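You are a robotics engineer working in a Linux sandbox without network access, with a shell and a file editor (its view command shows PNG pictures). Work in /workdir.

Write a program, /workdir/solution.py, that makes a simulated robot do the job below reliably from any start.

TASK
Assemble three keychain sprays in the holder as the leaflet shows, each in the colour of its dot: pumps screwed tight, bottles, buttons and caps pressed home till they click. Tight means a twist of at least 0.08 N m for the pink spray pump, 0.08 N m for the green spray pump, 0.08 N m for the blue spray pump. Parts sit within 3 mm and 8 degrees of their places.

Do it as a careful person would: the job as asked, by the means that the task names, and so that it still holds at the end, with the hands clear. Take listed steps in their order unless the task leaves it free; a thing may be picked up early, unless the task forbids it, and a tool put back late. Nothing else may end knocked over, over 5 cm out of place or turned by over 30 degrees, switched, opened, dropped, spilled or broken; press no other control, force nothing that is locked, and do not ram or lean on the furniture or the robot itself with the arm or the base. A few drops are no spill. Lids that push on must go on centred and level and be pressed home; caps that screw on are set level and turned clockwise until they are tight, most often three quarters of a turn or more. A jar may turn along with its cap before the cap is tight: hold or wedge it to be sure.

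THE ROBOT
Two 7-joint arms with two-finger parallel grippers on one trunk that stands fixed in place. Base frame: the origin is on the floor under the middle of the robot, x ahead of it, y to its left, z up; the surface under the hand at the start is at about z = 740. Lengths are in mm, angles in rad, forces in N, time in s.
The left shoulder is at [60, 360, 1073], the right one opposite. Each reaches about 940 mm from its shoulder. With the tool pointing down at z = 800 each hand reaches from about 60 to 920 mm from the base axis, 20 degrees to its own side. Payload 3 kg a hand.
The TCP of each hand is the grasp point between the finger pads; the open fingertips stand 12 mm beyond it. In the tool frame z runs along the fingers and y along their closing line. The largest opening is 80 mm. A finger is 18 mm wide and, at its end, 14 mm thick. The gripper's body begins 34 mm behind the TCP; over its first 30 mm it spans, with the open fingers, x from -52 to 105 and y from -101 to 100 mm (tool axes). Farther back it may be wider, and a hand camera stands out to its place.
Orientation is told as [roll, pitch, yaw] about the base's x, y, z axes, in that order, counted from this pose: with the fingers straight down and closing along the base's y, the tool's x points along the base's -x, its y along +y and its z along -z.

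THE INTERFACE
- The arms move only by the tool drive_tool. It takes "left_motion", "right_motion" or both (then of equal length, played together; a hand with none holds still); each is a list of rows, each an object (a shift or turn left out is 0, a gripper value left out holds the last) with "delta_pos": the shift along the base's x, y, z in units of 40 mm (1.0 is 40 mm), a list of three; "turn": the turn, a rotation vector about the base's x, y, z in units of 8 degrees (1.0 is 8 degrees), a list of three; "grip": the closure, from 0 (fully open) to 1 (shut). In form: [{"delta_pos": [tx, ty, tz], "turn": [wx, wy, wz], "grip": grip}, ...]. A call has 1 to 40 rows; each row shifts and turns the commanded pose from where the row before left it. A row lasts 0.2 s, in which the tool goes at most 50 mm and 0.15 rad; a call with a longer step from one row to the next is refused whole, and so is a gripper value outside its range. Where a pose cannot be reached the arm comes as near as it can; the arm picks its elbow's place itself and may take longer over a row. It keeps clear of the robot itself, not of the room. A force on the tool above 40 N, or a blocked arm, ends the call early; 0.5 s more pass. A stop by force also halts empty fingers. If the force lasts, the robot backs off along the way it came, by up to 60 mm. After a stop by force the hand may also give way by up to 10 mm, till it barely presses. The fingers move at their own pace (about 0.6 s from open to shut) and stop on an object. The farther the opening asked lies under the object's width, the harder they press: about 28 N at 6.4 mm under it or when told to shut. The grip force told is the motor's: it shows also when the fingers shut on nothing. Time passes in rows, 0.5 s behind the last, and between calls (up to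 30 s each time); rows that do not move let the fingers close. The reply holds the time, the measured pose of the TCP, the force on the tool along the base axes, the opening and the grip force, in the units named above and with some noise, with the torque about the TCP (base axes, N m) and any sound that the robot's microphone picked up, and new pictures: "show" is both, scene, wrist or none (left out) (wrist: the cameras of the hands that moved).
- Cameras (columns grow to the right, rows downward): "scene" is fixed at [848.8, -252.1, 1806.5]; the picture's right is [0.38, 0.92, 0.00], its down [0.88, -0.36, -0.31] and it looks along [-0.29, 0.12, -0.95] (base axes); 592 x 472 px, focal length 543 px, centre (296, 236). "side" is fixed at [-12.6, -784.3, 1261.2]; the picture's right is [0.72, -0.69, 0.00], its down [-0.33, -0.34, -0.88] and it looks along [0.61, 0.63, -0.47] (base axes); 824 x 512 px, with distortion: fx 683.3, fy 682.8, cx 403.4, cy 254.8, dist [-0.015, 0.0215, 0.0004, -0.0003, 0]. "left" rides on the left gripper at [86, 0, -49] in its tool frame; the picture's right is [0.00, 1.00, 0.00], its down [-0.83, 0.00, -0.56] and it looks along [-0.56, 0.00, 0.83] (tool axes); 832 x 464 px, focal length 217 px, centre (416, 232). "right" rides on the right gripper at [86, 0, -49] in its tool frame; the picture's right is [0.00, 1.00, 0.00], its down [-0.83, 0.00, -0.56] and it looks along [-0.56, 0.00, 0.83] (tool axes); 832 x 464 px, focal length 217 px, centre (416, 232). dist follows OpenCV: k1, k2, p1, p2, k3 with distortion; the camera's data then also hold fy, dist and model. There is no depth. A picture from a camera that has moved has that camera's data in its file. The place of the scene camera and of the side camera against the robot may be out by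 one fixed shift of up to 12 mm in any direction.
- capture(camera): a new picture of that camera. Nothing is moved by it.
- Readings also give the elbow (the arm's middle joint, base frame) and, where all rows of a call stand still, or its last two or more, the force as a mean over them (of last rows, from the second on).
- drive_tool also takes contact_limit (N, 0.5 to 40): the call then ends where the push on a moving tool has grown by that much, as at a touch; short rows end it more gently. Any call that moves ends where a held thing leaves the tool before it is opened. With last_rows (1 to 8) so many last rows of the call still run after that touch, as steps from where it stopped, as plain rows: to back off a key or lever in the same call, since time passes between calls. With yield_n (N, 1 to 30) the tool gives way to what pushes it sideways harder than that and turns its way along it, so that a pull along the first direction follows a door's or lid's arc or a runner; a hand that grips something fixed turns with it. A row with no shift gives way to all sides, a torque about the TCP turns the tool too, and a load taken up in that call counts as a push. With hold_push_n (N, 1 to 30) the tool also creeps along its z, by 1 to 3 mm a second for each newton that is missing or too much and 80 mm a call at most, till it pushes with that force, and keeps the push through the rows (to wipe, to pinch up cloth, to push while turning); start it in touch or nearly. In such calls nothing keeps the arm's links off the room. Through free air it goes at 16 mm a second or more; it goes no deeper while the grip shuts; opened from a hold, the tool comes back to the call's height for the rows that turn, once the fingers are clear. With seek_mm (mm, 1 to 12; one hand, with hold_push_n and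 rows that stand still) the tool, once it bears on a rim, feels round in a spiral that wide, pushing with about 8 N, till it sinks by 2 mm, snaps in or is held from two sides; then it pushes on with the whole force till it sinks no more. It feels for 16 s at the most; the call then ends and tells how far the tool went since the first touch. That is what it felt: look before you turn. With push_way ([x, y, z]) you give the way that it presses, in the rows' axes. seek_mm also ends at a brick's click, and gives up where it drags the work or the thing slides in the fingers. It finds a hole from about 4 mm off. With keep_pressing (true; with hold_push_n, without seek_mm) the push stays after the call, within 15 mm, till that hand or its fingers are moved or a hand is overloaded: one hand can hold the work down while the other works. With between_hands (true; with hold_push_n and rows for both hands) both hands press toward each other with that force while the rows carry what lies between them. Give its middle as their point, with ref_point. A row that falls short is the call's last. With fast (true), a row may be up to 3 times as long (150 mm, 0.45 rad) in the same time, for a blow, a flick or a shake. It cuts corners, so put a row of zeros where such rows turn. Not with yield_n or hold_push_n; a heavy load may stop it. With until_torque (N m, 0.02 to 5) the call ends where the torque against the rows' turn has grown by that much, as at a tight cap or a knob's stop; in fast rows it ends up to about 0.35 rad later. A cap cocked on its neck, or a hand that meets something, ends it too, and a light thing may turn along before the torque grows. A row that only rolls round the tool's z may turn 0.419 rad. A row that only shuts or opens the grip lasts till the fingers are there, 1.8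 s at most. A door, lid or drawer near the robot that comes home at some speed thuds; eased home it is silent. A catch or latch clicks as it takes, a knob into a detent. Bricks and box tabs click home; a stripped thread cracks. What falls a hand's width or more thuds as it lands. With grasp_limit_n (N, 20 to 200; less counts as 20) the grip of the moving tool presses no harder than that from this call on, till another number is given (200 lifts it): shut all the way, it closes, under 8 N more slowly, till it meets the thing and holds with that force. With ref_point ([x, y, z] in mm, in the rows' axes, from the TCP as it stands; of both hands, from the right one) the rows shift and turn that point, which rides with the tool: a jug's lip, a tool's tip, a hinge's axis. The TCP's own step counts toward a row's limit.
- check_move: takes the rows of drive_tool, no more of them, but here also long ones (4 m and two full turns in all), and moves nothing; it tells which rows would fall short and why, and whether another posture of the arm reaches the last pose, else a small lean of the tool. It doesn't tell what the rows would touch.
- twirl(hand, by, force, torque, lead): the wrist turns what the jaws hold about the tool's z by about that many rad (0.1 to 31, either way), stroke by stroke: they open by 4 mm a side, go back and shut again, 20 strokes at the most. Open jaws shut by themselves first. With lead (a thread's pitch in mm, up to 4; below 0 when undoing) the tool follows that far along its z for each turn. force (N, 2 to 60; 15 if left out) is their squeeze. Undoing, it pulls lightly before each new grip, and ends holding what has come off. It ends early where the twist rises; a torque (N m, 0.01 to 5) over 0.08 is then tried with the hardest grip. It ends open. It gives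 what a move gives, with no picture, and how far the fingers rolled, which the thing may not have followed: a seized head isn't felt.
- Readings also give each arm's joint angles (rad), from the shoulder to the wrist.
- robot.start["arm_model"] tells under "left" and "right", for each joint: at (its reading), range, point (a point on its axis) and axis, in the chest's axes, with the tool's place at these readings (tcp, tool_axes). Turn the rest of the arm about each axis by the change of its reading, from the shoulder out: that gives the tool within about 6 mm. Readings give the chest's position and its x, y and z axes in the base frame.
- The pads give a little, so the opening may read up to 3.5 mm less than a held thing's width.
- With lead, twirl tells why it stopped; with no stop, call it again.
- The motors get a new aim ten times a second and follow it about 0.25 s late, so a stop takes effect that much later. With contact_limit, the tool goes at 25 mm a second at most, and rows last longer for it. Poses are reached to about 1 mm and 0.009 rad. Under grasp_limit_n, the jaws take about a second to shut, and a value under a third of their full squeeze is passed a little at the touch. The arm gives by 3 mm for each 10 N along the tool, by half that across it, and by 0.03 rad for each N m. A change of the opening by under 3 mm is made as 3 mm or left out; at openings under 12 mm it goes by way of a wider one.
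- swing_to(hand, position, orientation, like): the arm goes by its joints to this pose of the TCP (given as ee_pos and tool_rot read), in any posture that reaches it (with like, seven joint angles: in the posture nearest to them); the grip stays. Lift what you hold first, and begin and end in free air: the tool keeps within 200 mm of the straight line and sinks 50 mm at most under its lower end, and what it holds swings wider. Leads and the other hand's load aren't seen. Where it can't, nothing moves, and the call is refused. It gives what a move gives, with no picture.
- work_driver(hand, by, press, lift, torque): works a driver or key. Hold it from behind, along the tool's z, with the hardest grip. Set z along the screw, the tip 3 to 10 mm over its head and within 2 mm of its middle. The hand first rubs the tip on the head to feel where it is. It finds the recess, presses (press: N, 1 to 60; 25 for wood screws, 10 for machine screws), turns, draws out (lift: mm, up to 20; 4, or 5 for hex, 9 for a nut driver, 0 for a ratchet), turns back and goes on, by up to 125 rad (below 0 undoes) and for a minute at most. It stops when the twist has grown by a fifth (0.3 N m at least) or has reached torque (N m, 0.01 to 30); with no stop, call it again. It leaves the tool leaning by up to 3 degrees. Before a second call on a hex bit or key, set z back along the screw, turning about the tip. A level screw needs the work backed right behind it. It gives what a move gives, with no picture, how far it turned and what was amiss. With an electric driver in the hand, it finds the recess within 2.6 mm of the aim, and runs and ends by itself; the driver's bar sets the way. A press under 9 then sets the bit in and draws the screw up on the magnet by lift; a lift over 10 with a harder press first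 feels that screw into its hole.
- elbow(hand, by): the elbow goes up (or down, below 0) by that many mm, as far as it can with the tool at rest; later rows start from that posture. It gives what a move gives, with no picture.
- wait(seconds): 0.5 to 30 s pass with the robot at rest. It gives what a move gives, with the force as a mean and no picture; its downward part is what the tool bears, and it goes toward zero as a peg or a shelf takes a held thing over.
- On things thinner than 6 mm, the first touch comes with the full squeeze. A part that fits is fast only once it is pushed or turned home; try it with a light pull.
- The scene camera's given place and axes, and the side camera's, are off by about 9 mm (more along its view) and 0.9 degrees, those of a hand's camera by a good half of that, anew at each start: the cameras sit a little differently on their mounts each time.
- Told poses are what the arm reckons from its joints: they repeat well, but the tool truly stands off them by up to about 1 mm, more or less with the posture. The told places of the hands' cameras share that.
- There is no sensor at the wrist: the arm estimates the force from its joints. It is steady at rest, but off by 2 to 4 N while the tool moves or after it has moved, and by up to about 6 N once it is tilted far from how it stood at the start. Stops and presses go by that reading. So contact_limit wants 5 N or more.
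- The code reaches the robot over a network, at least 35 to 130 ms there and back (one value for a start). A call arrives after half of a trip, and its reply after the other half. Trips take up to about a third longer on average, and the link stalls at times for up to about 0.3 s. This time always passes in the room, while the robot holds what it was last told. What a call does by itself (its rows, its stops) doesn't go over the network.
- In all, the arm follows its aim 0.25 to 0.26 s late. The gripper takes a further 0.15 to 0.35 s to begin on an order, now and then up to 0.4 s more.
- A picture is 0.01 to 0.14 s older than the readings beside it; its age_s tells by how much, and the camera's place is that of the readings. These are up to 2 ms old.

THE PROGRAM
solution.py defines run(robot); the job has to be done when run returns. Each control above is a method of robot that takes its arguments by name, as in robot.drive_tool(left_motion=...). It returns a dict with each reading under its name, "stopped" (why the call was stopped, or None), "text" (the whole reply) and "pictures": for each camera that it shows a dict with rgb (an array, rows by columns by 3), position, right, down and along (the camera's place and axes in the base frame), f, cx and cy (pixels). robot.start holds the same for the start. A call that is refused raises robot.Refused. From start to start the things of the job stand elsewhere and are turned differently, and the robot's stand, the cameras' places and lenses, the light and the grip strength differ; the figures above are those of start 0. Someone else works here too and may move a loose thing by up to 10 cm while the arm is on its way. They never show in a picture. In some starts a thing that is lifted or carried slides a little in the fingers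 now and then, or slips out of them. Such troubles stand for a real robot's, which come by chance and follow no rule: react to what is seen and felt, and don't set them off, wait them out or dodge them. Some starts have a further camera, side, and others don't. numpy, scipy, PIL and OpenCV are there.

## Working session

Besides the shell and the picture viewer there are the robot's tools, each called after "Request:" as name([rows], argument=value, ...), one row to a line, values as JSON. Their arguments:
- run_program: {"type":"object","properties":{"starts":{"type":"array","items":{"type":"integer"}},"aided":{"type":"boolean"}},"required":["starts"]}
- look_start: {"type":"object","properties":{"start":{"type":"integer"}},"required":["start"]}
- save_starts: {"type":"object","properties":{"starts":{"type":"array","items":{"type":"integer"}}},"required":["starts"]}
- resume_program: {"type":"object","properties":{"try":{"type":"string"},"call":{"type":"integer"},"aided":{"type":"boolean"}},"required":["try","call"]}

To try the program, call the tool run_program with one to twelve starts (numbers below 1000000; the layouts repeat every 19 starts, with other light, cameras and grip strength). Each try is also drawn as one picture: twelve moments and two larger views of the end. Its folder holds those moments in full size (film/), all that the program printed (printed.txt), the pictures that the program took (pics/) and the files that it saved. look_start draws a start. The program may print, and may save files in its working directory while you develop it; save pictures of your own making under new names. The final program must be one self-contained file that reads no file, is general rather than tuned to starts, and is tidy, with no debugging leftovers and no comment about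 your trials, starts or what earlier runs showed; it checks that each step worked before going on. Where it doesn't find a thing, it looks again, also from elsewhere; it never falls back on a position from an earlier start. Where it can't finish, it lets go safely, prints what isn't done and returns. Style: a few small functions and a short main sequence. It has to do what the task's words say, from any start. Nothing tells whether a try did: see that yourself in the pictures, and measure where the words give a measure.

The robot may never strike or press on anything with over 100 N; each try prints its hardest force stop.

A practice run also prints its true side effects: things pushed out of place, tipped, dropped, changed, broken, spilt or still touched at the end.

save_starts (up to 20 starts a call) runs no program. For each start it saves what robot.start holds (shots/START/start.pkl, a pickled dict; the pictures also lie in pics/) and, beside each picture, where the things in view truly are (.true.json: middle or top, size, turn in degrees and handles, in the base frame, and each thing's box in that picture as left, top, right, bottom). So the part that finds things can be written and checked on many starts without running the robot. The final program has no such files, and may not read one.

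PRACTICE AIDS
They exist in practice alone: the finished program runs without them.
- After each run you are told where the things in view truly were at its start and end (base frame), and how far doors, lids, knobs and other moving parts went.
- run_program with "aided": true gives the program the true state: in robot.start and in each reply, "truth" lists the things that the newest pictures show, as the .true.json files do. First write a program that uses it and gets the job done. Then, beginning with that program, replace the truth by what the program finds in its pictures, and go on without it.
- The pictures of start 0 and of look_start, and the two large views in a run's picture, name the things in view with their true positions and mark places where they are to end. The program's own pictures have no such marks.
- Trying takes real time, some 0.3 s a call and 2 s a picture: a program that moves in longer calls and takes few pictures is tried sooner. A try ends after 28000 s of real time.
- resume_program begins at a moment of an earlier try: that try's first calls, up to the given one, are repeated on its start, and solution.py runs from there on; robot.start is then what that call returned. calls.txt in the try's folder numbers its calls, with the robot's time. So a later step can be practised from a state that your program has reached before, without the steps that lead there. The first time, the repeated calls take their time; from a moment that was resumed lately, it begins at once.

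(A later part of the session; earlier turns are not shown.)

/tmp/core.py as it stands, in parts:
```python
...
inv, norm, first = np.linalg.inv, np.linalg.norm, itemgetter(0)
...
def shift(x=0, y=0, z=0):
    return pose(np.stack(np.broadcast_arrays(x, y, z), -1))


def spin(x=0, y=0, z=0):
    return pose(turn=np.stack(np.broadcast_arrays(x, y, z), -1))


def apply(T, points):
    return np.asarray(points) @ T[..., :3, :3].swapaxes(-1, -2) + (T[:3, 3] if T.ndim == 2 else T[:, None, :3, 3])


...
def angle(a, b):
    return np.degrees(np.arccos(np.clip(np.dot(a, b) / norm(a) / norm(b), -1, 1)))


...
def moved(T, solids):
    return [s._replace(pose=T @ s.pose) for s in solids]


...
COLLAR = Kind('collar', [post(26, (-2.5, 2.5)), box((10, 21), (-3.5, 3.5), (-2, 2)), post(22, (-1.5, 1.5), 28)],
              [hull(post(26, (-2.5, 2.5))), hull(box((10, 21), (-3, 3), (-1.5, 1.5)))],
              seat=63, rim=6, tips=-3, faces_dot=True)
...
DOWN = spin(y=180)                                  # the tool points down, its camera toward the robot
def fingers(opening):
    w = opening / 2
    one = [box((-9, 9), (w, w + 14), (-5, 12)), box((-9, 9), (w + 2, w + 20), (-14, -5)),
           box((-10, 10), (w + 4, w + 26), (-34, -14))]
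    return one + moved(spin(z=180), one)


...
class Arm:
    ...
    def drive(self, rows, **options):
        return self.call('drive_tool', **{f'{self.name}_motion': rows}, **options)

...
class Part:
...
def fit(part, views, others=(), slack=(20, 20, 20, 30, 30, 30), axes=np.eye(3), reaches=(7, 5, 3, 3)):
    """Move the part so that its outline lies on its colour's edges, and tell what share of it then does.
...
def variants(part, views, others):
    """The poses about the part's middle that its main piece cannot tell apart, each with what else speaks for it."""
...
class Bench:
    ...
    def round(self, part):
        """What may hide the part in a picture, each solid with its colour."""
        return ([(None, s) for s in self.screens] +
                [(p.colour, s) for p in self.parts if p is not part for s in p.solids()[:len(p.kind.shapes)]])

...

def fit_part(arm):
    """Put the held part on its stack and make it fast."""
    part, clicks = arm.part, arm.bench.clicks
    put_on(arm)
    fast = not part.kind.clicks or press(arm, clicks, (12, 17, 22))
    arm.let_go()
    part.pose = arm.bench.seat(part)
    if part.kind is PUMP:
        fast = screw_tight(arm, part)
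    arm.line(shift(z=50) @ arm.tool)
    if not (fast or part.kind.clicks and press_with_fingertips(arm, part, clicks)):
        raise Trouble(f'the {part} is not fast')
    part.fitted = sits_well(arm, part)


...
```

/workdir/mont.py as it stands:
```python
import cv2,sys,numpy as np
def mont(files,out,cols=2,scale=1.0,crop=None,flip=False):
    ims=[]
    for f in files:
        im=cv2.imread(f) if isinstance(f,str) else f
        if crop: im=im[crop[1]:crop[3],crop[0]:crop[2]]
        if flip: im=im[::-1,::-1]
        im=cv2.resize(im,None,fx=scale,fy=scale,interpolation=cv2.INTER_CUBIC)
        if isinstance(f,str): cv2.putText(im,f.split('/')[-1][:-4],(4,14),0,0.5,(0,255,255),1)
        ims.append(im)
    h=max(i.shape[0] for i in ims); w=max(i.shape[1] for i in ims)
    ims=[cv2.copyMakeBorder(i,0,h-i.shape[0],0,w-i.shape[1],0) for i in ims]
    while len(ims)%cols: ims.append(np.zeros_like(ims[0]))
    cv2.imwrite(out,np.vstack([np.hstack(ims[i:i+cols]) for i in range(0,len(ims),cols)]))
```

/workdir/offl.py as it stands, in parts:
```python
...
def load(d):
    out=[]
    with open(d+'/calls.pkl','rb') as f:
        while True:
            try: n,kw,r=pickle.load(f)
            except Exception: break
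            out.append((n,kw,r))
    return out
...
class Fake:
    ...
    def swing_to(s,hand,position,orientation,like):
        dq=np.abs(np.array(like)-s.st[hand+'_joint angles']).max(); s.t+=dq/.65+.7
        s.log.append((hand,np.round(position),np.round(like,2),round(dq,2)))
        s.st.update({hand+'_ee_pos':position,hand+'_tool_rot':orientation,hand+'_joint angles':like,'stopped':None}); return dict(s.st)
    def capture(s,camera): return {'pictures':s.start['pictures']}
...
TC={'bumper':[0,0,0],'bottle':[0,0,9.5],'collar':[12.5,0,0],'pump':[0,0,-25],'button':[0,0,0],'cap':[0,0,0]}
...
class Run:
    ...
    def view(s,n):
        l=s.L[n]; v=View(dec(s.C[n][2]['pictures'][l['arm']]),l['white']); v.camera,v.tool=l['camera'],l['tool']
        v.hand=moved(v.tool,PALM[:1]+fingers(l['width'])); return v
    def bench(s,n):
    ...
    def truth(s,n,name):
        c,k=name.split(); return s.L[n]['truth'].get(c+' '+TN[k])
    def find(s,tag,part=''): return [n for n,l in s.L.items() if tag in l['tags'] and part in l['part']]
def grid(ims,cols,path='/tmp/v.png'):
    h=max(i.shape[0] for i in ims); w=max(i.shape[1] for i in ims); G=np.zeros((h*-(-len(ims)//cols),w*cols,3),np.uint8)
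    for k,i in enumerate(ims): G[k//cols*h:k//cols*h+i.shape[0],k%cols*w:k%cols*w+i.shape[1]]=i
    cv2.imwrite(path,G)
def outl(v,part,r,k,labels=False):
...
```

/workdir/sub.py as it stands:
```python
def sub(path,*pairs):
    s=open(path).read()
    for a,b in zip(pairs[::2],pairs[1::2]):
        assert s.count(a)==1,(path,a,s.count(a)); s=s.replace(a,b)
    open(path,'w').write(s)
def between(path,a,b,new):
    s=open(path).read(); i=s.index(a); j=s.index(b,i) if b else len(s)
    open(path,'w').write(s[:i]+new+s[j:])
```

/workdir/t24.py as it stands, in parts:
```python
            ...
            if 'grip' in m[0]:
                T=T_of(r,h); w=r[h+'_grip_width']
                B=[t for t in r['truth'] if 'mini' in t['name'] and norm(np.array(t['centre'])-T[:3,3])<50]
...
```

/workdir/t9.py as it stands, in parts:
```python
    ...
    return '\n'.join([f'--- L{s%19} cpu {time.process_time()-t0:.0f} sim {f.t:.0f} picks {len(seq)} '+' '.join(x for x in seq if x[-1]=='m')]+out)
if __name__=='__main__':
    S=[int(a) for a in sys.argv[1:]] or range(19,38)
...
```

```bash
cd /workdir && export OMP_NUM_THREADS=1 OPENBLAS_NUM_THREADS=1 && cat > t25.py <<'E'
# own-view hold: share of "no move" against best moved hypothesis, with truth
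from offl import *
from multiprocessing import Pool
def one(d):
    R=Run(d); out=[]
    for n in sorted(R.find('fit_part')):
        b=R.bench(n); G=[a for a in b.arms if a.part]
        if not G or R.L[n]['arm']!=G[0].name: continue
        g=G[0]; p=g.part; v=R.view(n); t=R.truth(n,str(p))
        if t is None: continue
        tool=g.tool; others=b.round(p); v.hand=v.hand+moved(tool,fingers(g.width))
        def e(T):
            x=(apply(T,TC[p.kind.name])-t['centre'])@tool[:3,:3]
            return f"{x.round(1)} t{angle(T[:3,2],(0,0,1)):.0f}/{t['tilt']}"
        T0=tool@inv(g.hold); h=Part(p.kind,p.colour,T0)
        s0=fit(h,[v],others,(0.5,0.3,0.3,.2,.2,.2),tool[:3,:3],(3,3))
        res=[]
        ray = apply(inv(tool), v.eye) - inv(g.hold)[:3, 3]
        axes = (tool @ spin(y=np.degrees(np.arctan2(ray[0], ray[2]))))[:3, :3]
        for sw in (0,12,-12,24,-24):
            h=Part(p.kind,p.colour,tool@spin(y=sw)@inv(g.hold))
            s=fit(h,[v],others,(4,.3,.4,.2,2,.2),axes,(9,7,5,3,3)); res.append((s-abs(sw)/200,s,h.pose))
        _,s,T=max(res,key=first)
        out.append(f'{p.kind.name} {d[5:8]}{d[-2:]}{g.name[0]} {n} {p.colour[0]} {e(T0)} s0 {s0:.2f} -> {e(T)} s {s:.2f}')
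    return out
if __name__=='__main__':
  with Pool(2,maxtasksperchild=1) as P: O=sum(P.map(one,sorted(glob.glob('runs/'+sys.argv[1]+'*'))),[])
  print('\n'.join(sorted([' '.join(o.split()).replace('. ',' ').replace('[ ','[') for o in O if o.split()[0] in sys.argv[2:]])))
E
python t25.py '01[23]' bumper | cut -c1-110
```

```text
bumper 01220l 147 p [0.2 0.1 -0.1] t0/0 s0 0.66 -> [-0.5 0.5 -0.4] t2/0 s 0.65
bumper 01220l 168 g [-0.8 0.6 -0.1] t0/1 s0 0.42 -> [-0.7 0.7 0.7] t3/1 s 0.68
bumper 01220r 191 b [-0.8 0.7 -0.6] t0/0 s0 0.47 -> [-0.3 0.9 0.8] t3/0 s 0.70
bumper 01223l 119 p [1.1 -0.3 -4.5] t0/1 s0 0.13 -> [2.5 -0.6 -1.8] t6/1 s 0.47
bumper 01223l 140 g [0.9 -0.6 -0 ] t0/1 s0 0.61 -> [0.9 -0.8 0.7] t1/1 s 0.68
bumper 01223l 162 b [-0.5 -0.8 -0.6] t0/1 s0 0.32 -> [-0.1 -0.3 0.3] t3/1 s 0.54
bumper 01226l 107 b [-0.2 -1.2 1.4] t0/0 s0 0.65 -> [-1.4 -1.1 0.3] t2/0 s 0.66
bumper 01226l 62 p [0.1 1.5 -0.7] t0/0 s0 0.29 -> [-0.3 0.9 -1.1] t4/0 s 0.47
bumper 01226l 86 g [0.9 -1 0.4] t0/0 s0 0.64 -> [-0 -0.7 -0.3] t3/0 s 0.67
bumper 01231l 105 p [0.4 -0.3 2 ] t0/1 s0 0.48 -> [-0.1 -0.6 1.9] t2/1 s 0.61
bumper 01231l 129 g [1.1 -0.3 0.6] t0/0 s0 0.61 -> [0.7 -0.4 0.7] t3/0 s 0.69
bumper 01231r 151 b [1.4 0.5 0.6] t0/0 s0 0.44 -> [1.3 0.2 1.2] t3/0 s 0.67
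bumper 01319l 241 p [-0.8 0.3 -0.2] t0/1 s0 0.23 -> [1.2 -0.1 -2.3] t8/1 s 0.47
bumper 01319l 298 p [0.6 0.8 -0.3] t0/0 s0 0.32 -> [0.3 0.2 -0.5] t3/0 s 0.45
bumper 01319l 320 g [-0.6 -0.3 0 ] t0/0 s0 0.70 -> [-0.8 -0.7 0.2] t1/0 s 0.71
bumper 01319l 343 g [-0.6 0.2 -0.2] t0/0 s0 0.71 -> [-0.8 0 -0.1] t2/0 s 0.71
bumper 01319l 367 b [0.2 -0.6 -0.3] t0/0 s0 0.68 -> [-0.6 -0.5 -0.7] t2/0 s 0.70
bumper 01320l 141 p [-0 0.7 -0.4] t0/0 s0 0.67 -> [-0.4 0.6 -0.2] t2/0 s 0.70
bumper 01320l 163 g [-0.6 0 -0.9] t0/0 s0 0.46 -> [-0.7 0.2 -0.2] t2/0 s 0.68
bumper 01320r 188 b [0.2 -0.3 -0.5] t0/0 s0 0.45 -> [-0.1 -0 0 ] t4/0 s 0.67
bumper 01323l 161 p [0.9 -0.1 -8.5] t0/5 s0 0.13 -> [5.8 -0.4 -4.9] t14/5 s 0.41
bumper 01323l 188 p [6.1 -1 -4.6] t0/9 s0 0.48 -> [5.9 -1.5 -4.6] t1/9 s 0.49
bumper 01323l 266 p [-1.4 -0.4 -0.3] t0/0 s0 0.19 -> [-0.4 0.2 1.6] t2/0 s 0.59
bumper 01323l 300 g [1 -0.4 -0.2] t0/0 s0 0.47 -> [0.8 -0.7 0.3] t2/0 s 0.62
bumper 01323l 323 g [0.9 -0.6 -0.1] t0/0 s0 0.42 -> [1 -0.7 0.9] t2/0 s 0.66
bumper 01323l 348 b [-0.2 -0.8 0.6] t0/1 s0 0.40 -> [-0.1 -0.3 0.9] t2/1 s 0.48
bumper 01326l 116 p [-0 0 0.4] t0/0 s0 0.46 -> [-0.5 -0.1 0.2] t4/0 s 0.54
bumper 01326l 138 g [0.9 0.5 0 ] t0/1 s0 0.62 -> [0.2 0.5 -0.1] t3/1 s 0.66
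bumper 01326l 164 b [0.6 0.4 0.2] t0/0 s0 0.36 -> [-0.1 -0 -0.5] t3/0 s 0.53
bumper 01326l 93 p [0.4 -0 -0.2] t0/0 s0 0.45 -> [-0.1 -0.3 -0.5] t3/0 s 0.55
bumper 01329l 205 p [-0.5 0.8 -3.6] t0/1 s0 0.16 -> [0.6 0.8 -1.4] t6/1 s 0.53
bumper 01329l 230 g [0.5 0.5 0.3] t0/0 s0 0.67 -> [-0.2 0.4 0.3] t2/0 s 0.67
bumper 01329l 252 b [0.2 0.6 0.6] t0/1 s0 0.39 -> [-0.6 0.5 0.1] t3/1 s 0.53
bumper 01331l 132 g [1.2 -0.6 1.5] t0/0 s0 0.68 -> [0.4 -0.5 1.3] t2/0 s 0.70
bumper 01331l 155 g [0.5 -0.5 0.9] t0/0 s0 0.68 -> [-0.2 -0.3 0.8] t2/0 s 0.70
bumper 01331l 233 g [0.8 -0 1 ] t0/0 s0 0.52 -> [-0 -0.3 0.4] t2/0 s 0.55
bumper 01331l 98 p [1.1 -0.1 0.8] t0/5 s0 0.35 -> [0.6 -0.3 0.9] t4/5 s 0.43
bumper 01331r 260 b [0.9 0.6 1 ] t0/0 s0 0.44 -> [0.7 0.1 1.3] t3/0 s 0.66
bumper 01331r 283 b [0.4 0.4 1.4] t0/1 s0 0.44 -> [0.3 -0.1 1.9] t3/1 s 0.66
bumper 01331r 361 b [0 -0.2 0.8] t0/0 s0 0.45 -> [0.3 -0.2 1.8] t2/0 s 0.70
bumper 01331r 386 b [0.8 0.2 -0.9] t0/0 s0 0.22 -> [1.9 0.1 1.5] t4/0 s 0.66
bumper 01334l 161 p [-0.4 0.3 0.7] t0/0 s0 0.32 -> [-0.1 0.7 1.3] t4/0 s 0.48
bumper 01334l 195 g [0.9 -0.7 1.1] t0/1 s0 0.67 -> [0 -0.5 0.6] t2/1 s 0.67
bumper 01334l 218 g [0.8 -0.3 1.5] t0/1 s0 0.62 -> [-0.1 -0.2 1 ] t3/1 s 0.64
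bumper 01334r 258 b [0.7 -0.6 0.4] t0/0 s0 0.65 -> [0.5 -0 0.4] t3/0 s 0.69
bumper 01334r 281 b [0.4 -0.3 0.2] t0/0 s0 0.62 -> [0.1 0.5 0.1] t3/0 s 0.67
bumper 01335l 142 p [-0.2 -0.7 1.2] t0/0 s0 0.55 -> [-0.6 -0.9 1.4] t3/0 s 0.68
bumper 01335l 168 g [-1.1 -0.1 1.5] t0/3 s0 0.50 -> [-1.1 0.4 1.9] t1/3 s 0.52
bumper 01335l 190 b [-0.9 -0.4 1.5] t0/0 s0 0.53 -> [-1.2 -0.3 1.9] t3/0 s 0.68
```

```bash
cd /workdir && export OMP_NUM_THREADS=1 OPENBLAS_NUM_THREADS=1 && cat > t25.py <<'E'
# own-view hold: variants, with truth
from offl import *
from multiprocessing import Pool
VAR={'A':((0.6,.3,5,.2,1,.2),False),'B':((0.3,.3,5,.2,0.4,.2),False),'old':((4,.3,.4,.2,2,.2),True)}
def one(d):
    R=Run(d); out=[]
    for n in sorted(R.find('fit_part')):
        b=R.bench(n); G=[a for a in b.arms if a.part]
        if not G or R.L[n]['arm']!=G[0].name: continue
        g=G[0]; p=g.part; v=R.view(n); t=R.truth(n,str(p))
        if t is None or p.kind.name not in sys.argv[2:]: continue
        tool=g.tool; others=b.round(p); v.hand=v.hand+moved(tool,fingers(g.width))
        def e(T):
            x=(apply(T,TC[p.kind.name])-t['centre'])@tool[:3,:3]
            return np.r_[x,angle(T[:3,2],(0,0,1))-t['tilt']]
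        T0=tool@inv(g.hold); row=[e(T0)]; sh=[]
        ray = apply(inv(tool), v.eye) - inv(g.hold)[:3, 3]
        for k,(slack,rot) in VAR.items():
            axes = (tool @ spin(y=rot*np.degrees(np.arctan2(ray[0], ray[2]))))[:3, :3]; res=[]
            for sw in (0,12,-12,24,-24):
                h=Part(p.kind,p.colour,tool@spin(y=sw)@inv(g.hold))
                if p.kind is COLLAR: h.pose=variants(h,[v],others)[0][0]
                s=fit(h,[v],others,slack,axes,(9,7,5,3,3)); res.append((s-abs(sw)/200,s,h.pose))
            _,s,T=max(res,key=first); row.append(e(T)); sh.append(s)
        out.append((p.kind.name,d[5:8]+d[-2:],n,t['tilt'],np.array(row),sh))
    return out
if __name__=='__main__':
  with Pool(2,maxtasksperchild=1) as P: O=sum(P.map(one,sorted(glob.glob('runs/'+sys.argv[1]+'*'))),[])
  for k in sys.argv[2:]:
    E=np.array([o[4] for o in O if o[0]==k])
    if len(E): print(k,len(E)); print(' rms', ' | '.join(str(x.round(1)) for x in np.sqrt((E**2).mean(0))))
  for o in O:
    if (np.abs(o[4])>(2,2,2.5,4)).any(): print(*o[:4],' | '.join(' '.join(f'{x:.1f}' for x in r) for r in o[4]),np.round(o[5],2))
E
python t25.py '01[23]' bumper collar button cap | cut -c1-150
```

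```text
bumper 49
 rms [1.1 0.6 1.8 1.7] | [1.5 0.6 1.9 2.8] | [1.3 0.6 1.7 2.5] | [1.4 0.5 1.4 3.3]
collar 9
 rms [1.  2.3 1.1 0.5] | [0.8 0.6 1.2 0.5] | [0.8 0.6 1.2 0.5] | [0.9 0.6 1.1 0.6]
button 6
 rms [1.8 0.5 0.8 0.5] | [1.7 0.6 2.6 0.5] | [1.8 0.6 2.6 0.5] | [1.4 0.6 2.  0.5]
cap 9
 rms [0.8 1.  1.1 0.2] | [0.9 0.9 1.5 0.2] | [0.9 0.9 1.5 0.2] | [1.1 0.9 1.4 0.2]
collar 01220 618 1 2.1 -6.6 0.0 -0.8 | -0.4 0.5 1.4 -0.8 | -0.3 0.5 1.4 -0.8 | 0.3 0.5 0.9 -0.8 [0.59 0.59 0.6 ]
bumper 01223 119 1 1.1 -0.3 -4.5 -0.9 | -0.4 -0.1 0.9 0.3 | 0.7 -0.3 0.6 -0.7 | 2.5 -0.6 -1.8 5.1 [0.65 0.45 0.47]
bumper 01226 62 0 0.1 1.5 -0.7 0.1 | 4.0 1.5 -4.8 10.8 | 3.9 1.5 -4.8 11.6 | -0.3 0.9 -1.1 4.3 [0.46 0.43 0.47]
bumper 01231 105 1 0.4 -0.3 2.0 -0.9 | -0.7 -0.6 2.6 -0.3 | 0.0 -0.6 1.7 -0.9 | -0.1 -0.6 1.9 1.0 [0.64 0.49 0.61]
button 01231 854 0 -2.6 -0.3 0.8 0.1 | -2.6 -0.5 3.2 0.1 | -2.6 -0.5 3.2 0.1 | -1.5 -0.5 2.4 0.2 [0.34 0.35 0.35]
button 01231 860 1 -2.2 -0.6 1.3 -0.7 | -2.2 -0.7 3.5 -0.8 | -2.2 -0.7 3.5 -0.7 | -1.2 -0.7 2.8 -0.9 [0.37 0.38 0.38]
button 01231 866 1 -2.1 -0.1 0.8 -0.9 | -2.1 -0.3 3.2 -0.9 | -2.1 -0.3 3.2 -0.9 | -1.0 -0.3 2.4 -0.8 [0.34 0.35 0.35]
bumper 01319 241 1 -0.8 0.3 -0.2 -0.8 | 3.0 0.2 -3.9 9.3 | -0.9 -0.0 0.3 -0.7 | 1.2 -0.1 -2.3 6.9 [0.45 0.27 0.47]
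bumper 01323 161 5 0.9 -0.1 -8.5 -4.8 | 3.4 -0.3 -2.8 6.9 | 3.6 -0.4 -3.0 7.0 | 5.8 -0.4 -4.9 8.9 [0.49 0.5  0.41]
bumper 01323 188 9 6.1 -1.0 -4.6 -9.0 | 5.6 -1.4 -4.3 -8.7 | 6.0 -1.4 -4.5 -8.9 | 5.9 -1.5 -4.6 -8.3 [0.49 0.48 0.49]
bumper 01323 266 0 -1.4 -0.4 -0.3 0.2 | -1.7 0.3 2.6 0.4 | -1.5 0.3 2.5 0.1 | -0.4 0.2 1.6 2.0 [0.59 0.59 0.59]
bumper 01329 205 1 -0.5 0.8 -3.6 -0.7 | -1.7 0.2 1.0 0.1 | -0.9 0.3 0.8 -0.9 | 0.6 0.8 -1.4 4.8 [0.66 0.54 0.53]
bumper 01331 98 5 1.1 -0.1 0.8 -4.8 | -0.1 -0.3 1.9 -4.1 | 0.7 -0.2 1.6 -4.8 | 0.6 -0.3 0.9 -1.3 [0.45 0.37 0.43]
bumper 01331 283 1 0.4 0.4 1.4 -0.6 | -0.6 -0.2 2.8 0.5 | 0.0 -0.2 2.6 -0.4 | 0.3 -0.1 1.9 2.5 [0.69 0.65 0.66]
bumper 01331 361 0 0.0 -0.2 0.8 0.3 | -0.7 -0.2 2.8 0.9 | -0.3 -0.2 2.6 0.4 | 0.3 -0.2 1.8 2.4 [0.72 0.7  0.7 ]
bumper 01331 386 0 0.8 0.2 -0.9 0.3 | -0.1 -0.0 3.6 1.1 | 0.4 -0.0 3.3 0.4 | 1.9 0.1 1.5 4.3 [0.72 0.7  0.66]
bumper 01335 190 0 -0.9 -0.4 1.5 0.2 | -2.0 -0.3 2.7 0.9 | -1.3 -0.3 2.4 0.2 | -1.2 -0.3 1.9 2.5 [0.7  0.67 0.68]
```

```bash
cd /workdir && export OMP_NUM_THREADS=1 OPENBLAS_NUM_THREADS=1 && python - <<'E'
from offl import *
ims=[]
for d,n in (('012_start26',62),('013_start19',241),('013_start23',161),('013_start31',386),('013_start23',266),('013_start19',320)):
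    R=Run(d); b=R.bench(n); g=[a for a in b.arms if a.part][0]; v=R.view(n)
    h=Part(g.part.kind,g.part.colour,g.tool@inv(g.hold))
    ims.append(outl(v,h,85,2.4 and 2,True))
grid(ims,3)
E
```

```text
(no output)
```

View /tmp/v.png

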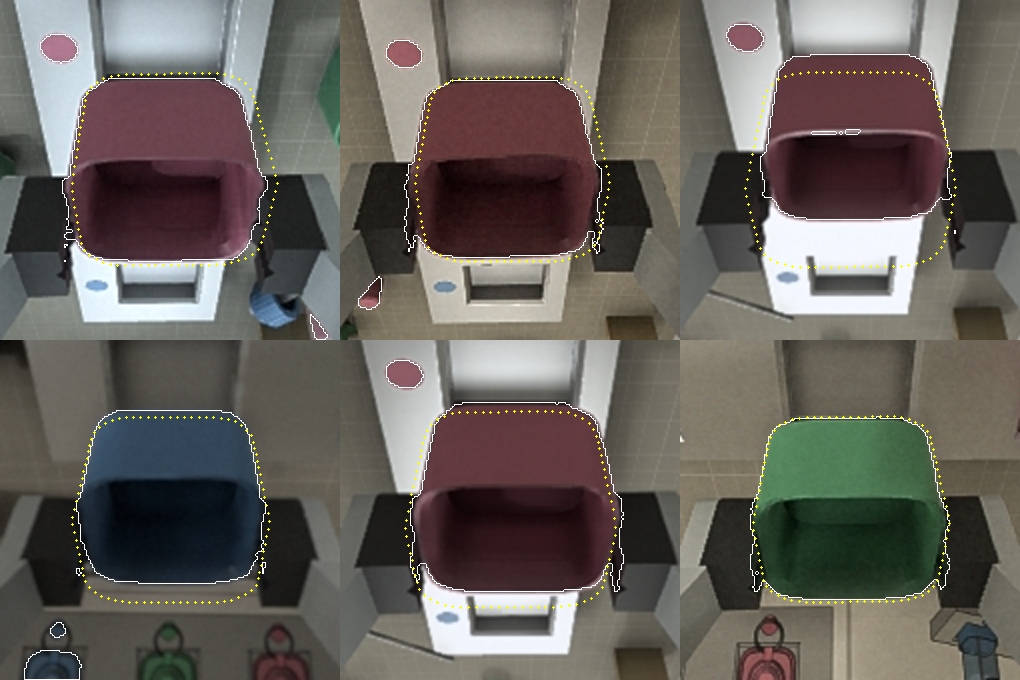

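```bash
cd /workdir && export OMP_NUM_THREADS=1 OPENBLAS_NUM_THREADS=1 && python - <<'E'
from sub import *
sub('t25.py',"VAR={'A':((0.6,.3,5,.2,1,.2),False),'B':((0.3,.3,5,.2,0.4,.2),False),'old':((4,.3,.4,.2,2,.2),True)}",
"VAR={'A':((1,1,3,.2,1,.2),False),'B':((2,1,2,.2,2,.2),False),'C':((4,1,.8,.2,2,.2),True)}",
"for sw in (0,12,-12,24,-24):","for sw,sl in product((0,12,-12,24,-24),(0,6)):",
"tool@spin(y=sw)@inv(g.hold))","tool@shift(z=sl)@spin(y=sw)@inv(g.hold))","s-abs(sw)/200,","s-abs(sw)/200-sl/150,")
E
python t25.py '01[23]' bumper collar button cap | cut -c1-150
```

```text
bumper 49
 rms [1.1 0.6 1.8 1.7] | [1.8 0.7 2.1 1.6] | [2.  0.7 2.2 1.1] | [1.2 0.7 1.5 1.7]
collar 9
 rms [1.  2.3 1.1 0.5] | [0.9 0.9 1.3 0.5] | [1.1 0.9 1.5 0.5] | [0.9 0.9 1.2 0.6]
button 6
 rms [1.8 0.5 0.8 0.5] | [1.6 1.2 2.6 0.5] | [1.2 1.2 2.3 0.5] | [1.3 1.2 2.1 0.5]
cap 9
 rms [0.8 1.  1.1 0.2] | [1.  0.8 1.4 0.2] | [1.3 0.8 1.3 0.2] | [1.1 0.8 1.4 0.2]
bumper 01220 147 0 0.2 0.1 -0.1 0.2 | -1.8 0.8 0.7 0.7 | -2.3 0.8 1.1 0.8 | -1.2 0.8 0.2 1.6 [0.72 0.72 0.71]
bumper 01220 168 1 -0.8 0.6 -0.1 -0.8 | -2.1 0.5 1.9 0.0 | -2.2 0.5 2.0 0.6 | -1.2 0.6 1.1 1.4 [0.7  0.7  0.69]
collar 01220 618 1 2.1 -6.6 0.0 -0.8 | -0.5 0.3 1.5 -0.9 | -0.6 0.3 1.6 -0.9 | 0.1 0.3 1.0 -0.7 [0.61 0.61 0.61]
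bumper 01223 119 1 1.1 -0.3 -4.5 -0.9 | -1.5 0.0 1.7 -0.2 | -2.0 0.0 2.0 0.1 | -1.0 0.0 1.2 0.9 [0.71 0.7  0.68]
bumper 01223 162 1 -0.5 -0.8 -0.6 -0.8 | -1.9 0.4 1.8 -0.8 | -2.3 0.4 2.1 -0.6 | -2.8 0.4 2.5 -0.2 [0.67 0.68 0.69]
bumper 01226 62 0 0.1 1.5 -0.7 0.1 | -2.4 -0.3 0.7 0.6 | -3.1 -0.3 1.2 0.6 | -1.6 -0.3 -0.0 1.9 [0.71 0.7  0.68]
bumper 01226 107 0 -0.2 -1.2 1.4 0.4 | -2.5 -0.9 1.2 1.1 | -3.2 -0.9 1.7 1.0 | -2.1 -0.9 0.9 1.8 [0.71 0.7  0.7 ]
collar 01226 422 0 -1.4 -1.0 0.5 0.2 | -1.7 -1.0 0.5 0.2 | -2.1 -0.9 0.7 0.5 | -1.6 -1.0 0.4 0.3 [0.68 0.68 0.68]
bumper 01231 105 1 0.4 -0.3 2.0 -0.9 | -1.4 -0.7 3.1 -0.5 | -1.8 -0.7 3.4 -0.4 | -0.8 -0.7 2.5 0.5 [0.65 0.67 0.65]
bumper 01231 151 0 1.4 0.5 0.6 0.2 | -0.4 0.0 2.8 0.7 | -0.7 0.0 3.0 1.1 | 0.6 0.1 1.8 2.2 [0.71 0.7  0.7 ]
button 01231 854 0 -2.6 -0.3 0.8 0.1 | -2.4 -1.5 3.0 0.0 | -1.8 -1.4 2.5 0.0 | -1.6 -1.5 2.4 0.0 [0.42 0.42 0.42]
button 01231 860 1 -2.2 -0.6 1.3 -0.7 | -2.1 -1.5 3.4 -0.7 | -1.6 -1.6 3.0 -0.8 | -1.3 -1.6 2.9 -0.8 [0.43 0.43 0.43]
button 01231 866 1 -2.1 -0.1 0.8 -0.9 | -1.9 -1.2 3.0 -0.9 | -1.2 -1.2 2.5 -0.9 | -1.1 -1.2 2.5 -0.9 [0.41 0.41 0.39]
bumper 01319 241 1 -0.8 0.3 -0.2 -0.8 | -2.4 -1.6 0.9 -0.2 | -2.7 -1.6 1.2 0.1 | -1.7 -1.6 0.4 0.7 [0.71 0.72 0.71]
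bumper 01319 367 0 0.2 -0.6 -0.3 0.2 | -1.6 -0.5 0.2 0.6 | -2.0 -0.5 0.5 0.9 | -1.2 -0.5 -0.2 1.4 [0.71 0.72 0.71]
bumper 01320 163 0 -0.6 0.0 -0.9 0.2 | -2.0 0.3 1.0 0.4 | -2.3 0.3 1.2 0.6 | -1.3 0.3 0.3 1.4 [0.72 0.72 0.71]
bumper 01323 161 5 0.9 -0.1 -8.5 -4.8 | -1.6 0.9 2.0 -3.1 | -1.6 0.9 1.5 -0.3 | 0.1 0.8 0.1 1.1 [0.58 0.7  0.62]
bumper 01323 188 9 6.1 -1.0 -4.6 -9.0 | 5.5 -1.5 -4.2 -8.6 | -1.3 0.3 1.6 -1.0 | -0.2 0.3 0.8 -1.7 [0.51 0.7  0.67]
bumper 01323 266 0 -1.4 -0.4 -0.3 0.2 | -1.9 0.8 2.8 0.1 | -1.9 0.8 2.8 0.2 | -0.9 0.7 2.0 1.1 [0.68 0.68 0.68]
bumper 01326 93 0 0.4 -0.0 -0.2 0.2 | -1.9 -0.9 1.1 0.4 | -2.7 -0.8 1.6 0.2 | -1.2 -0.9 0.4 1.5 [0.71 0.72 0.69]
bumper 01326 116 0 -0.0 0.0 0.4 0.4 | -2.4 -0.7 1.8 0.8 | -3.2 -0.7 2.4 0.6 | -1.6 -0.7 1.1 1.8 [0.7  0.7  0.67]
bumper 01326 164 0 0.6 0.4 0.2 0.1 | -1.8 -0.7 0.9 0.7 | -2.5 -0.7 1.4 0.6 | -1.2 -0.8 0.4 1.7 [0.72 0.72 0.7 ]
bumper 01329 205 1 -0.5 0.8 -3.6 -0.7 | -2.3 -0.1 1.5 -0.2 | -2.4 -0.1 1.4 0.9 | -2.3 -0.1 1.4 0.9 [0.7  0.71 0.71]
bumper 01329 252 1 0.2 0.6 0.6 -1.0 | -2.2 0.0 1.7 -0.3 | -2.9 -0.0 2.2 -0.5 | -1.5 0.1 0.9 1.1 [0.67 0.67 0.64]
bumper 01331 98 5 1.1 -0.1 0.8 -4.8 | -1.3 -0.5 2.8 -4.0 | -2.1 -0.4 3.4 -2.8 | -2.1 -0.4 3.5 -2.9 [0.53 0.59 0.59]
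bumper 01331 132 0 1.2 -0.6 1.5 0.3 | -0.7 -0.5 2.3 0.6 | -1.1 -0.5 2.6 1.0 | -0.2 -0.5 1.8 1.7 [0.7  0.7  0.71]
bumper 01331 233 0 0.8 -0.0 1.0 0.1 | -1.3 -0.8 1.6 0.2 | -2.4 -0.9 2.4 0.8 | -0.8 -0.8 1.1 0.9 [0.65 0.66 0.64]
bumper 01331 260 0 0.9 0.6 1.0 0.2 | -0.8 -0.3 2.8 1.0 | -1.1 -0.3 2.9 1.7 | 0.0 -0.3 2.0 2.5 [0.72 0.72 0.71]
bumper 01331 283 1 0.4 0.4 1.4 -0.6 | -1.2 -0.4 3.3 0.2 | -1.5 -0.4 3.4 0.9 | -0.4 -0.4 2.5 1.7 [0.71 0.7  0.71]
bumper 01331 361 0 0.0 -0.2 0.8 0.3 | -1.2 -0.2 3.2 0.8 | -1.3 -0.2 3.3 1.3 | -0.3 -0.2 2.4 2.0 [0.72 0.72 0.71]
bumper 01331 386 0 0.8 0.2 -0.9 0.3 | -0.6 -0.1 3.9 1.0 | -0.5 -0.1 3.8 1.9 | 1.0 -0.0 2.4 3.1 [0.72 0.73 0.7 ]
bumper 01334 161 0 -0.4 0.3 0.7 0.1 | -2.0 1.8 2.8 0.6 | -2.4 1.8 3.1 0.7 | -0.9 1.6 1.9 1.8 [0.64 0.66 0.63]
bumper 01334 218 1 0.8 -0.3 1.5 -0.9 | -1.8 0.0 2.4 -0.2 | -2.6 0.1 2.9 -0.1 | -1.1 -0.0 1.7 1.0 [0.71 0.71 0.69]
bumper 01335 142 0 -0.2 -0.7 1.2 0.1 | -2.1 -1.1 2.8 0.9 | -2.4 -1.1 3.0 1.4 | -1.3 -1.0 2.0 2.3 [0.71 0.71 0.7 ]
bumper 01335 168 3 -1.1 -0.1 1.5 -2.8 | -2.1 0.9 2.9 -2.9 | -2.6 0.9 3.2 -2.7 | -1.6 1.0 2.4 -2.7 [0.62 0.62 0.63]
bumper 01335 190 0 -0.9 -0.4 1.5 0.2 | -2.6 -0.4 3.2 0.7 | -2.9 -0.4 3.4 1.1 | -1.8 -0.3 2.4 2.0 [0.71 0.71 0.7 ]
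```

```bash
cd /workdir && export OMP_NUM_THREADS=1 OPENBLAS_NUM_THREADS=1 && python t24.py | sed 's/  */ /g; s/\[ /[/g; s/before.*after//' | sort -k7,7n | cut -c1-90
```

```text
013 23 l 85  [4.9 1. 3.2] w 31.9 tilt 90>90 yaw 22 
013 35 r 293  [0.2 -0.2 7. ] w 32.4 tilt 0>0 yaw 1 
012 26 r 183  [1. -0.2 7.6] w 33.5 tilt 48>49 yaw 4 
013 19 l 1017  [1.5 0.4 7.6] w 31.6 tilt 0>1 yaw -1 
013 19 l 931  [0.3 -0.4 7.7] w 31.6 tilt 0>1 yaw -1 
013 34 r 541  [-0.7 0.2 7.7] w 31.8 tilt 0>1 yaw -1 
013 35 r 916  [0.4 0. 7.7] w 32.4 tilt 0>0 yaw -0 
013 26 r 471  [-0. -0.2 8. ] w 33.0 tilt 0>0 yaw 5 
013 35 r 849  [0.6 0.7 8. ] w 32.4 tilt 0>0 yaw -0 
013 29 l 942  [-0.6 0.5 8.1] w 31.8 tilt 0>0 yaw -1 
013 34 r 988  [0.6 0.7 8.1] w 31.6 tilt 0>0 yaw -0 
013 35 r 581  [0.9 -0.3 8.2] w 32.4 tilt 0>0 yaw -1 
013 34 r 763  [-0.2 0.3 8.4] w 31.5 tilt 0>0 yaw -1 
013 35 r 983  [0.7 0.9 8.4] w 32.8 tilt 0>2 yaw -1 
013 29 l 615  [0.8 0.4 8.5] w 31.8 tilt 0>0 yaw -1 
013 35 r 782  [0.7 0.5 8.5] w 32.4 tilt 0>0 yaw -1 
013 34 r 1136  [0.1 0.3 8.6] w 31.5 tilt 0>0 yaw 0 
013 35 r 715  [0.7 0.8 8.6] w 32.4 tilt 0>0 yaw -0 
013 20 l 467  [1.2 0. 8.7] w 32.7 tilt 45>45 yaw 0 
013 31 r 508  [0.3 0.3 8.7] w 31.3 tilt 0>0 yaw 4 
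012 20 r 276  [0.3 -0.3 8.8] w 33.4 tilt 46>45 yaw -0 
013 23 l 1131  [1.7 -0. 8.8] w 31.9 tilt 0>0 yaw -1 
013 35 r 648  [0.6 -0.2 8.8] w 32.4 tilt 0>0 yaw -1 
012 26 r 315  [0.9 0.2 8.9] w 33.3 tilt 48>48 yaw -5 
013 35 r 514  [1.1 0.3 8.9] w 32.4 tilt 0>0 yaw -1 
013 19 l 1189  [-0.1 -0.1 9. ] w 31.6 tilt 0>0 yaw -0 
013 26 r 1080  [-0.9 0.2 9. ] w 32.8 tilt 0>0 yaw 3 
013 31 r 1153  [-1.7 0.1 9. ] w 31.7 tilt 0>1 yaw 3 
013 34 r 393  [0.6 1. 9. ] w 31.6 tilt 0>0 yaw -1 
013 34 r 837  [0.7 -0.1 9. ] w 31.6 tilt 0>1 yaw -1 
013 19 l 1103  [-0.3 -0.3 9.1] w 31.6 tilt 0>0 yaw -1 
013 26 r 194  [1.1 -0.3 9.1] w 33.0 tilt 45>45 yaw -0 
013 26 r 403  [-0.6 -0.1 9.1] w 32.2 tilt 0>0 yaw -0 
013 26 r 538  [-0.1 0.3 9.1] w 32.5 tilt 0>1 yaw -0 
013 29 l 1026  [-0.7 0.1 9.1] w 31.8 tilt 0>0 yaw -1 
013 31 r 433  [0.6 0.4 9.1] w 32.8 tilt 45>45 yaw -1 
013 31 r 664  [0.4 0.5 9.1] w 32.8 tilt 45>45 yaw -0 
013 34 r 689  [-0.6 0.9 9.1] w 31.6 tilt 0>0 yaw -0 
013 35 r 1050  [0.3 -0.3 9.1] w 32.4 tilt 0>0 yaw 0 
013 19 l 845  [2.1 -0.5 9.2] w 31.6 tilt 0>0 yaw 0 
013 26 r 808  [0.3 -0.1 9.2] w 32.5 tilt 0>0 yaw 3 
013 34 r 615  [-0.3 0.7 9.2] w 31.5 tilt 0>0 yaw -1 
012 20 r 567  [0.8 0.2 9.3] w 33.4 tilt 46>46 yaw 4 
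012 31 r 314  [0.2 0.7 9.3] w 32.8 tilt 43>44 yaw 1 
013 19 r 400  [-0.6 -0.5 9.3] w 32.6 tilt 45>45 yaw -0 STUCK
013 20 r 812  [0.8 -0.2 9.3] w 32.7 tilt 45>45 yaw -1 
013 29 l 361  [0.2 -0.4 9.3] w 31.8 tilt 0>0 yaw 0 
013 31 r 945  [-0.5 0.6 9.3] w 31.3 tilt 0>0 yaw 2 
013 34 r 467  [-0. 0.7 9.3] w 31.5 tilt 0>0 yaw -1 
013 26 r 674  [-0.6 0.2 9.4] w 32.5 tilt 0>0 yaw 3 
013 29 l 1200  [-0.2 -0. 9.4] w 31.8 tilt 0>1 yaw -0 
013 31 r 1014  [2.6 0.1 9.4] w 31.7 tilt 0>1 yaw 3 
013 34 r 1062  [1. 0.1 9.4] w 31.6 tilt 0>0 yaw -1 
013 35 r 1184  [0.9 0.6 9.4] w 32.4 tilt 0>0 yaw -2 
012 31 r 180  [2. 0.4 9.5] w 32.8 tilt 46>46 yaw -1 
013 19 r 767  [0.1 -0.7 9.5] w 33.0 tilt 45>45 yaw -0 
013 26 r 267  [0.1 0.4 9.5] w 32.5 tilt 0>0 yaw 3 
013 26 r 944  [-0.5 -0.3 9.5] w 32.2 tilt 0>0 yaw -0 
013 29 l 441  [-0.6 0.1 9.5] w 31.8 tilt 0>0 yaw -0 
013 29 l 695  [-0. -0.3 9.5] w 31.8 tilt 0>0 yaw -1 
013 29 l 858  [-0.3 0.3 9.5] w 31.8 tilt 0>0 yaw -1 
013 29 r 282  [0.7 0.4 9.5] w 32.9 tilt 45>45 yaw 0 
013 31 r 579  [-2.4 0.5 9.6] w 31.7 tilt 0>3 yaw 2 STUCK
013 31 r 738  [0.2 0.5 9.6] w 31.3 tilt 0>0 yaw 2 
013 31 r 807  [-1. 0. 9.6] w 31.7 tilt 0>0 yaw 3 
013 34 r 911  [0.3 0.7 9.6] w 31.6 tilt 0>1 yaw -1 
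013 35 r 1117  [1.4 -0.1 9.6] w 32.4 tilt 0>0 yaw -1 
012 31 r 272  [1.5 0.4 9.7] w 31.7 tilt 46>46 yaw -3 
013 26 r 1012  [-0.4 -0.1 9.7] w 32.2 tilt 0>0 yaw -0 
013 26 r 1216  [-1. 0.4 9.7] w 32.5 tilt 0>0 yaw 2 
013 29 l 528  [-0.6 -0.7 9.7] w 31.8 tilt 0>0 yaw -1 
013 31 r 1083  [-1.4 -0.2 9.7] w 31.3 tilt 0>0 yaw 3 
013 35 r 447  [0.6 -0.4 9.7] w 32.4 tilt 0>0 yaw -0 
013 26 r 335  [-0.5 0.3 9.8] w 32.2 tilt 0>0 yaw 0 
013 19 r 641  [-2. 0.2 9.9] w 31.6 tilt 0>0 yaw 3 
013 26 r 741  [-0.7 0.6 9.9] w 32.2 tilt 0>0 yaw -1 
013 29 l 1113  [-1.8 -0.4 9.9] w 32.6 tilt 0>0 yaw -9 
013 29 l 778  [-0.6 -0.2 9.9] w 31.8 tilt 0>1 yaw -0 
013 31 r 1221  [0.5 -0.4 9.9] w 31.3 tilt 0>0 yaw 3 
013 31 r 876  [-0.3 0.8 9.9] w 31.7 tilt 0>1 yaw 1 
013 26 r 876  [0.6 0.4 10. ] w 32.2 tilt 0>0 yaw -0 
013 34 r 315  [-0.6 0.1 10. ] w 32.8 tilt 45>46 yaw -2 
013 19 r 569  [-0.2 0.1 10.1] w 31.6 tilt 0>0 yaw 3 
013 20 r 885  [-1. -0. 10.2] w 31.5 tilt 0>0 yaw 1 
013 20 l 567  [1.1 0.1 10.3] w 31.5 tilt 0>0 yaw 0 
013 20 r 1092  [-1. 0.3 10.3] w 31.9 tilt 0>1 yaw 3 STUCK
013 20 r 377  [0.9 -0.1 10.3] w 32.7 tilt 46>46 yaw 1 
013 23 l 1055  [1.2 -0.5 10.3] w 31.9 tilt 0>0 yaw -0 
013 26 r 1148  [-1. 0.4 10.3] w 32.5 tilt 0>0 yaw -2 
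012 23 r 237  [-2. -0. 10.4] w 32.5 tilt 46>47 yaw -2 
013 23 l 979  [1.9 -0.5 10.4] w 31.9 tilt 0>0 yaw -1 
013 26 r 606  [0. 0.1 10.4] w 32.2 tilt 0>0 yaw -1 
013 23 l 735  [-4.3 -0.7 10.5] w 31.9 tilt 0>0 yaw -6 
013 20 r 296  [-0.9 -0.3 10.6] w 31.9 tilt 0>2 yaw 1 STUCK
013 20 r 224  [0.5 -0. 10.7] w 32.7 tilt 46>46 yaw -1 
013 23 l 1207  [1.1 -0.2 10.7] w 31.9 tilt 0>0 yaw -1 
013 23 l 903  [1.6 -0.8 10.7] w 31.9 tilt 0>0 yaw -1 
013 23 r 394  [-1.8 0.5 10.8] w 33.5 tilt 44>44 yaw -1 STUCK
013 23 r 488  [-1.9 -0.3 10.8] w 33.8 tilt 45>45 yaw 2 STUCK
013 23 r 574  [-0.8 0.5 10.8] w 33.8 tilt 47>47 yaw 2 
013 35 r 375  [1.8 0.3 10.8] w 33.2 tilt 45>45 yaw -0 
012 26 r 349  [1.5 -0.3 10.9] w 33.0 tilt 45>45 yaw -1 
013 20 r 1023  [0.1 -0.5 10.9] w 31.5 tilt 0>0 yaw 2 
013 19 r 491  [0.6 0.2 11. ] w 32.6 tilt 45>46 yaw -1 
013 20 r 728  [-0.2 0.4 11. ] w 31.5 tilt 0>0 yaw 2 
013 23 l 827  [-1. -0.9 11. ] w 31.9 tilt 0>0 yaw -1 
012 20 r 310  [1.8 -0.3 11.3] w 33.4 tilt 45>44 yaw -1 
013 20 r 954  [-0.1 -0.4 11.3] w 31.5 tilt 0>1 yaw 2 STUCK
013 20 l 645  [1.2 -0.4 11.7] w 31.9 tilt 0>1 yaw 0 STUCK
013 23 r 661  [-1.6 0. 12. ] w 32.9 tilt 45>45 yaw -0 
013 35 r 221  [1.7 0.2 12. ] w 32.8 tilt 45>45 yaw 0 
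```

```bash
cd /workdir && export OMP_NUM_THREADS=1 OPENBLAS_NUM_THREADS=1 && python - <<'E'
from offl import *
def T_of(r,h):
    T=shift(*r[h+'_ee_pos']); T[:3,:3]=Rotation.from_euler('xyz',r[h+'_tool_rot']).as_matrix(); return T@DOWN
for d,i0,h in (('013_start20',296,'right'),('013_start20',954,'right'),('013_start20',645,'left'),('013_start31',579,'right'),('013_start19',400,'right'),('013_start23',394,'right'),('013_start20',885,'right')):
    C=load('runs/'+d); s=[]; name=None; last=None; after=0
    for n,kw,r in C[i0:i0+120]:
        if h+'_ee_pos' not in r or 'truth' not in r: continue
        if kw.get('hand',h)!=h or (n=='drive_tool' and h+'_motion' not in kw): continue
        T=T_of(r,h)
        if name is None: name=min([t for t in r['truth'] if 'mini' in t['name']],key=lambda t:norm(t['centre']-T[:3,3]))['name']
        t=[t for t in r['truth'] if t['name']==name]
        if not t: continue
        x=apply(inv(T),t[0]['centre']); w=r[h+'_grip_width']
        if last is None or abs(w-last)>0.15 or w>36:
            s.append(f"{r['time_s']:.0f}s {n[:2]}{'c' if 'contact_limit' in kw else ''} w{w:.1f} f{r[h+'_gripper_force']:.0f} {x.round(1)} t{t[0]['tilt']}"); last=w
        after+=w>36
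        if after>3: break
    print(d,i0,' | '.join(s).replace('[ ','[').replace('  ',' '))
E
```

```text
013_start20 296 426s dr w31.9 f40 [-0.9 -0.3 10.6] t2 | 430s sw w32.7 f40 [-0.7 -0.4 10.8] t2 | 441s sw w33.4 f40 [-0.7 -0.3 11.2] t2 | 446s dr w45.2 f0 [-1.3 4.5 9.7] t5 | 447s dr w45.2 f0 [-1.  4.4 9.5] t5 | 449s sw w45.2 f0 [-1.4 5. 10.2] t5 | 450s sw w45.2 f0 [-0.9 4.8 10. ] t5
013_start20 954 1285s dr w31.5 f40 [-0.1 -0.4 11.3] t1 | 1290s sw w32.7 f40 [-0.3 0.2 10.9] t1 | 1301s sw w33.4 f40 [-0.6 -0.3 10.9] t1 | 1306s dr w45.2 f0 [-0.6 4.5 9.5] t5 | 1307s dr w45.2 f0 [0.2 4.8 10. ] t5 | 1309s sw w45.2 f0 [-0.1 5.3 9.7] t6 | 1311s sw w45.2 f0 [-0.4 5. 10.4] t5
013_start20 645 888s dr w31.9 f40 [1.2 -0.4 11.7] t1 | 892s sw w33.4 f40 [1.2 0.3 11. ] t2 | 921s dr w45.2 f0 [1.1 4.6 9.8] t5 | 922s dr w45.2 f0 [1.1 4.1 9.9] t5 | 923s sw w45.2 f0 [0.2 4.9 10.7] t8 | 925s sw w45.2 f0 [0.2 5.5 10.7] t4
013_start31 579 755s dr w31.7 f45 [-2.4 0.5 9.6] t3 | 762s sw w33.5 f46 [-2.2 0.7 9.6] t3 | 782s dr w45.4 f0 [-2.5 -4.4 9.1] t5 | 783s dr w45.4 f0 [-2.4 -4.6 9.3] t5 | 786s sw w45.4 f0 [-3.3 -4.8 9.8] t5 | 810s dr w79.9 f0 [-3.1 -22.9  9.5] t4
013_start19 400 603s dr w32.6 f41 [-0.6 -0.5 9.3] t45 | 606s dr w31.6 f40 [-0.6 0.2 10.8] t48 | 614s sw w32.6 f41 [-0.7 1.1 10.6] t3 | 629s sw w33.3 f41 [-1.4 0.5 11. ] t2 | 634s dr w45.6 f0 [-1.2 -4.1 9.4] t5 | 635s dr w45.6 f0 [-1.3 -4.5 9.5] t5 | 636s sw w45.6 f0 [-1.1 -5.2 9.6] t4 | 638s sw w45.6 f0 [-1.2 -4.5 9.6] t5
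013_start23 394 539s dr w33.5 f34 [-1.8 0.5 10.8] t44 | 542s dr w31.9 f34 [-2.1 -0.4 10.6] t44 | 550s sw w32.9 f34 [-1.8 -0.4 10.8] t2 | 560s sw w33.5 f34 [-1.3 -0.6 11.4] t1 | 566s dr w45.3 f0 [-1.2 -4.6 9.8] t5 | 567s dr w45.3 f0 [-2.1 -5.5 9.7] t5 | 569s sw w45.3 f0 [-1.3 -4.9 9.6] t4 | 570s sw w45.3 f0 [-1.9 -4.9 10. ] t5
013_start20 885 1199s dr w31.5 f40 [-1. -0. 10.2] t0 | 1204s sw w33.1 f40 [-0.6 -0.3 9.4] t0 | 1215s sw w33.4 f40 [-1.4 0.3 9.5] t0 | 1220s dr w45.6 f0 [-1.2 -0.  8.8] t0 | 1221s dr w45.6 f0 [-1.2 -0.2 53.8] t0 | 1222s sw w45.6 f0 [56.1 273.6 158.9] t0 | 1224s sw w45.6 f0 [-61.8 490.2 250. ] t0
```

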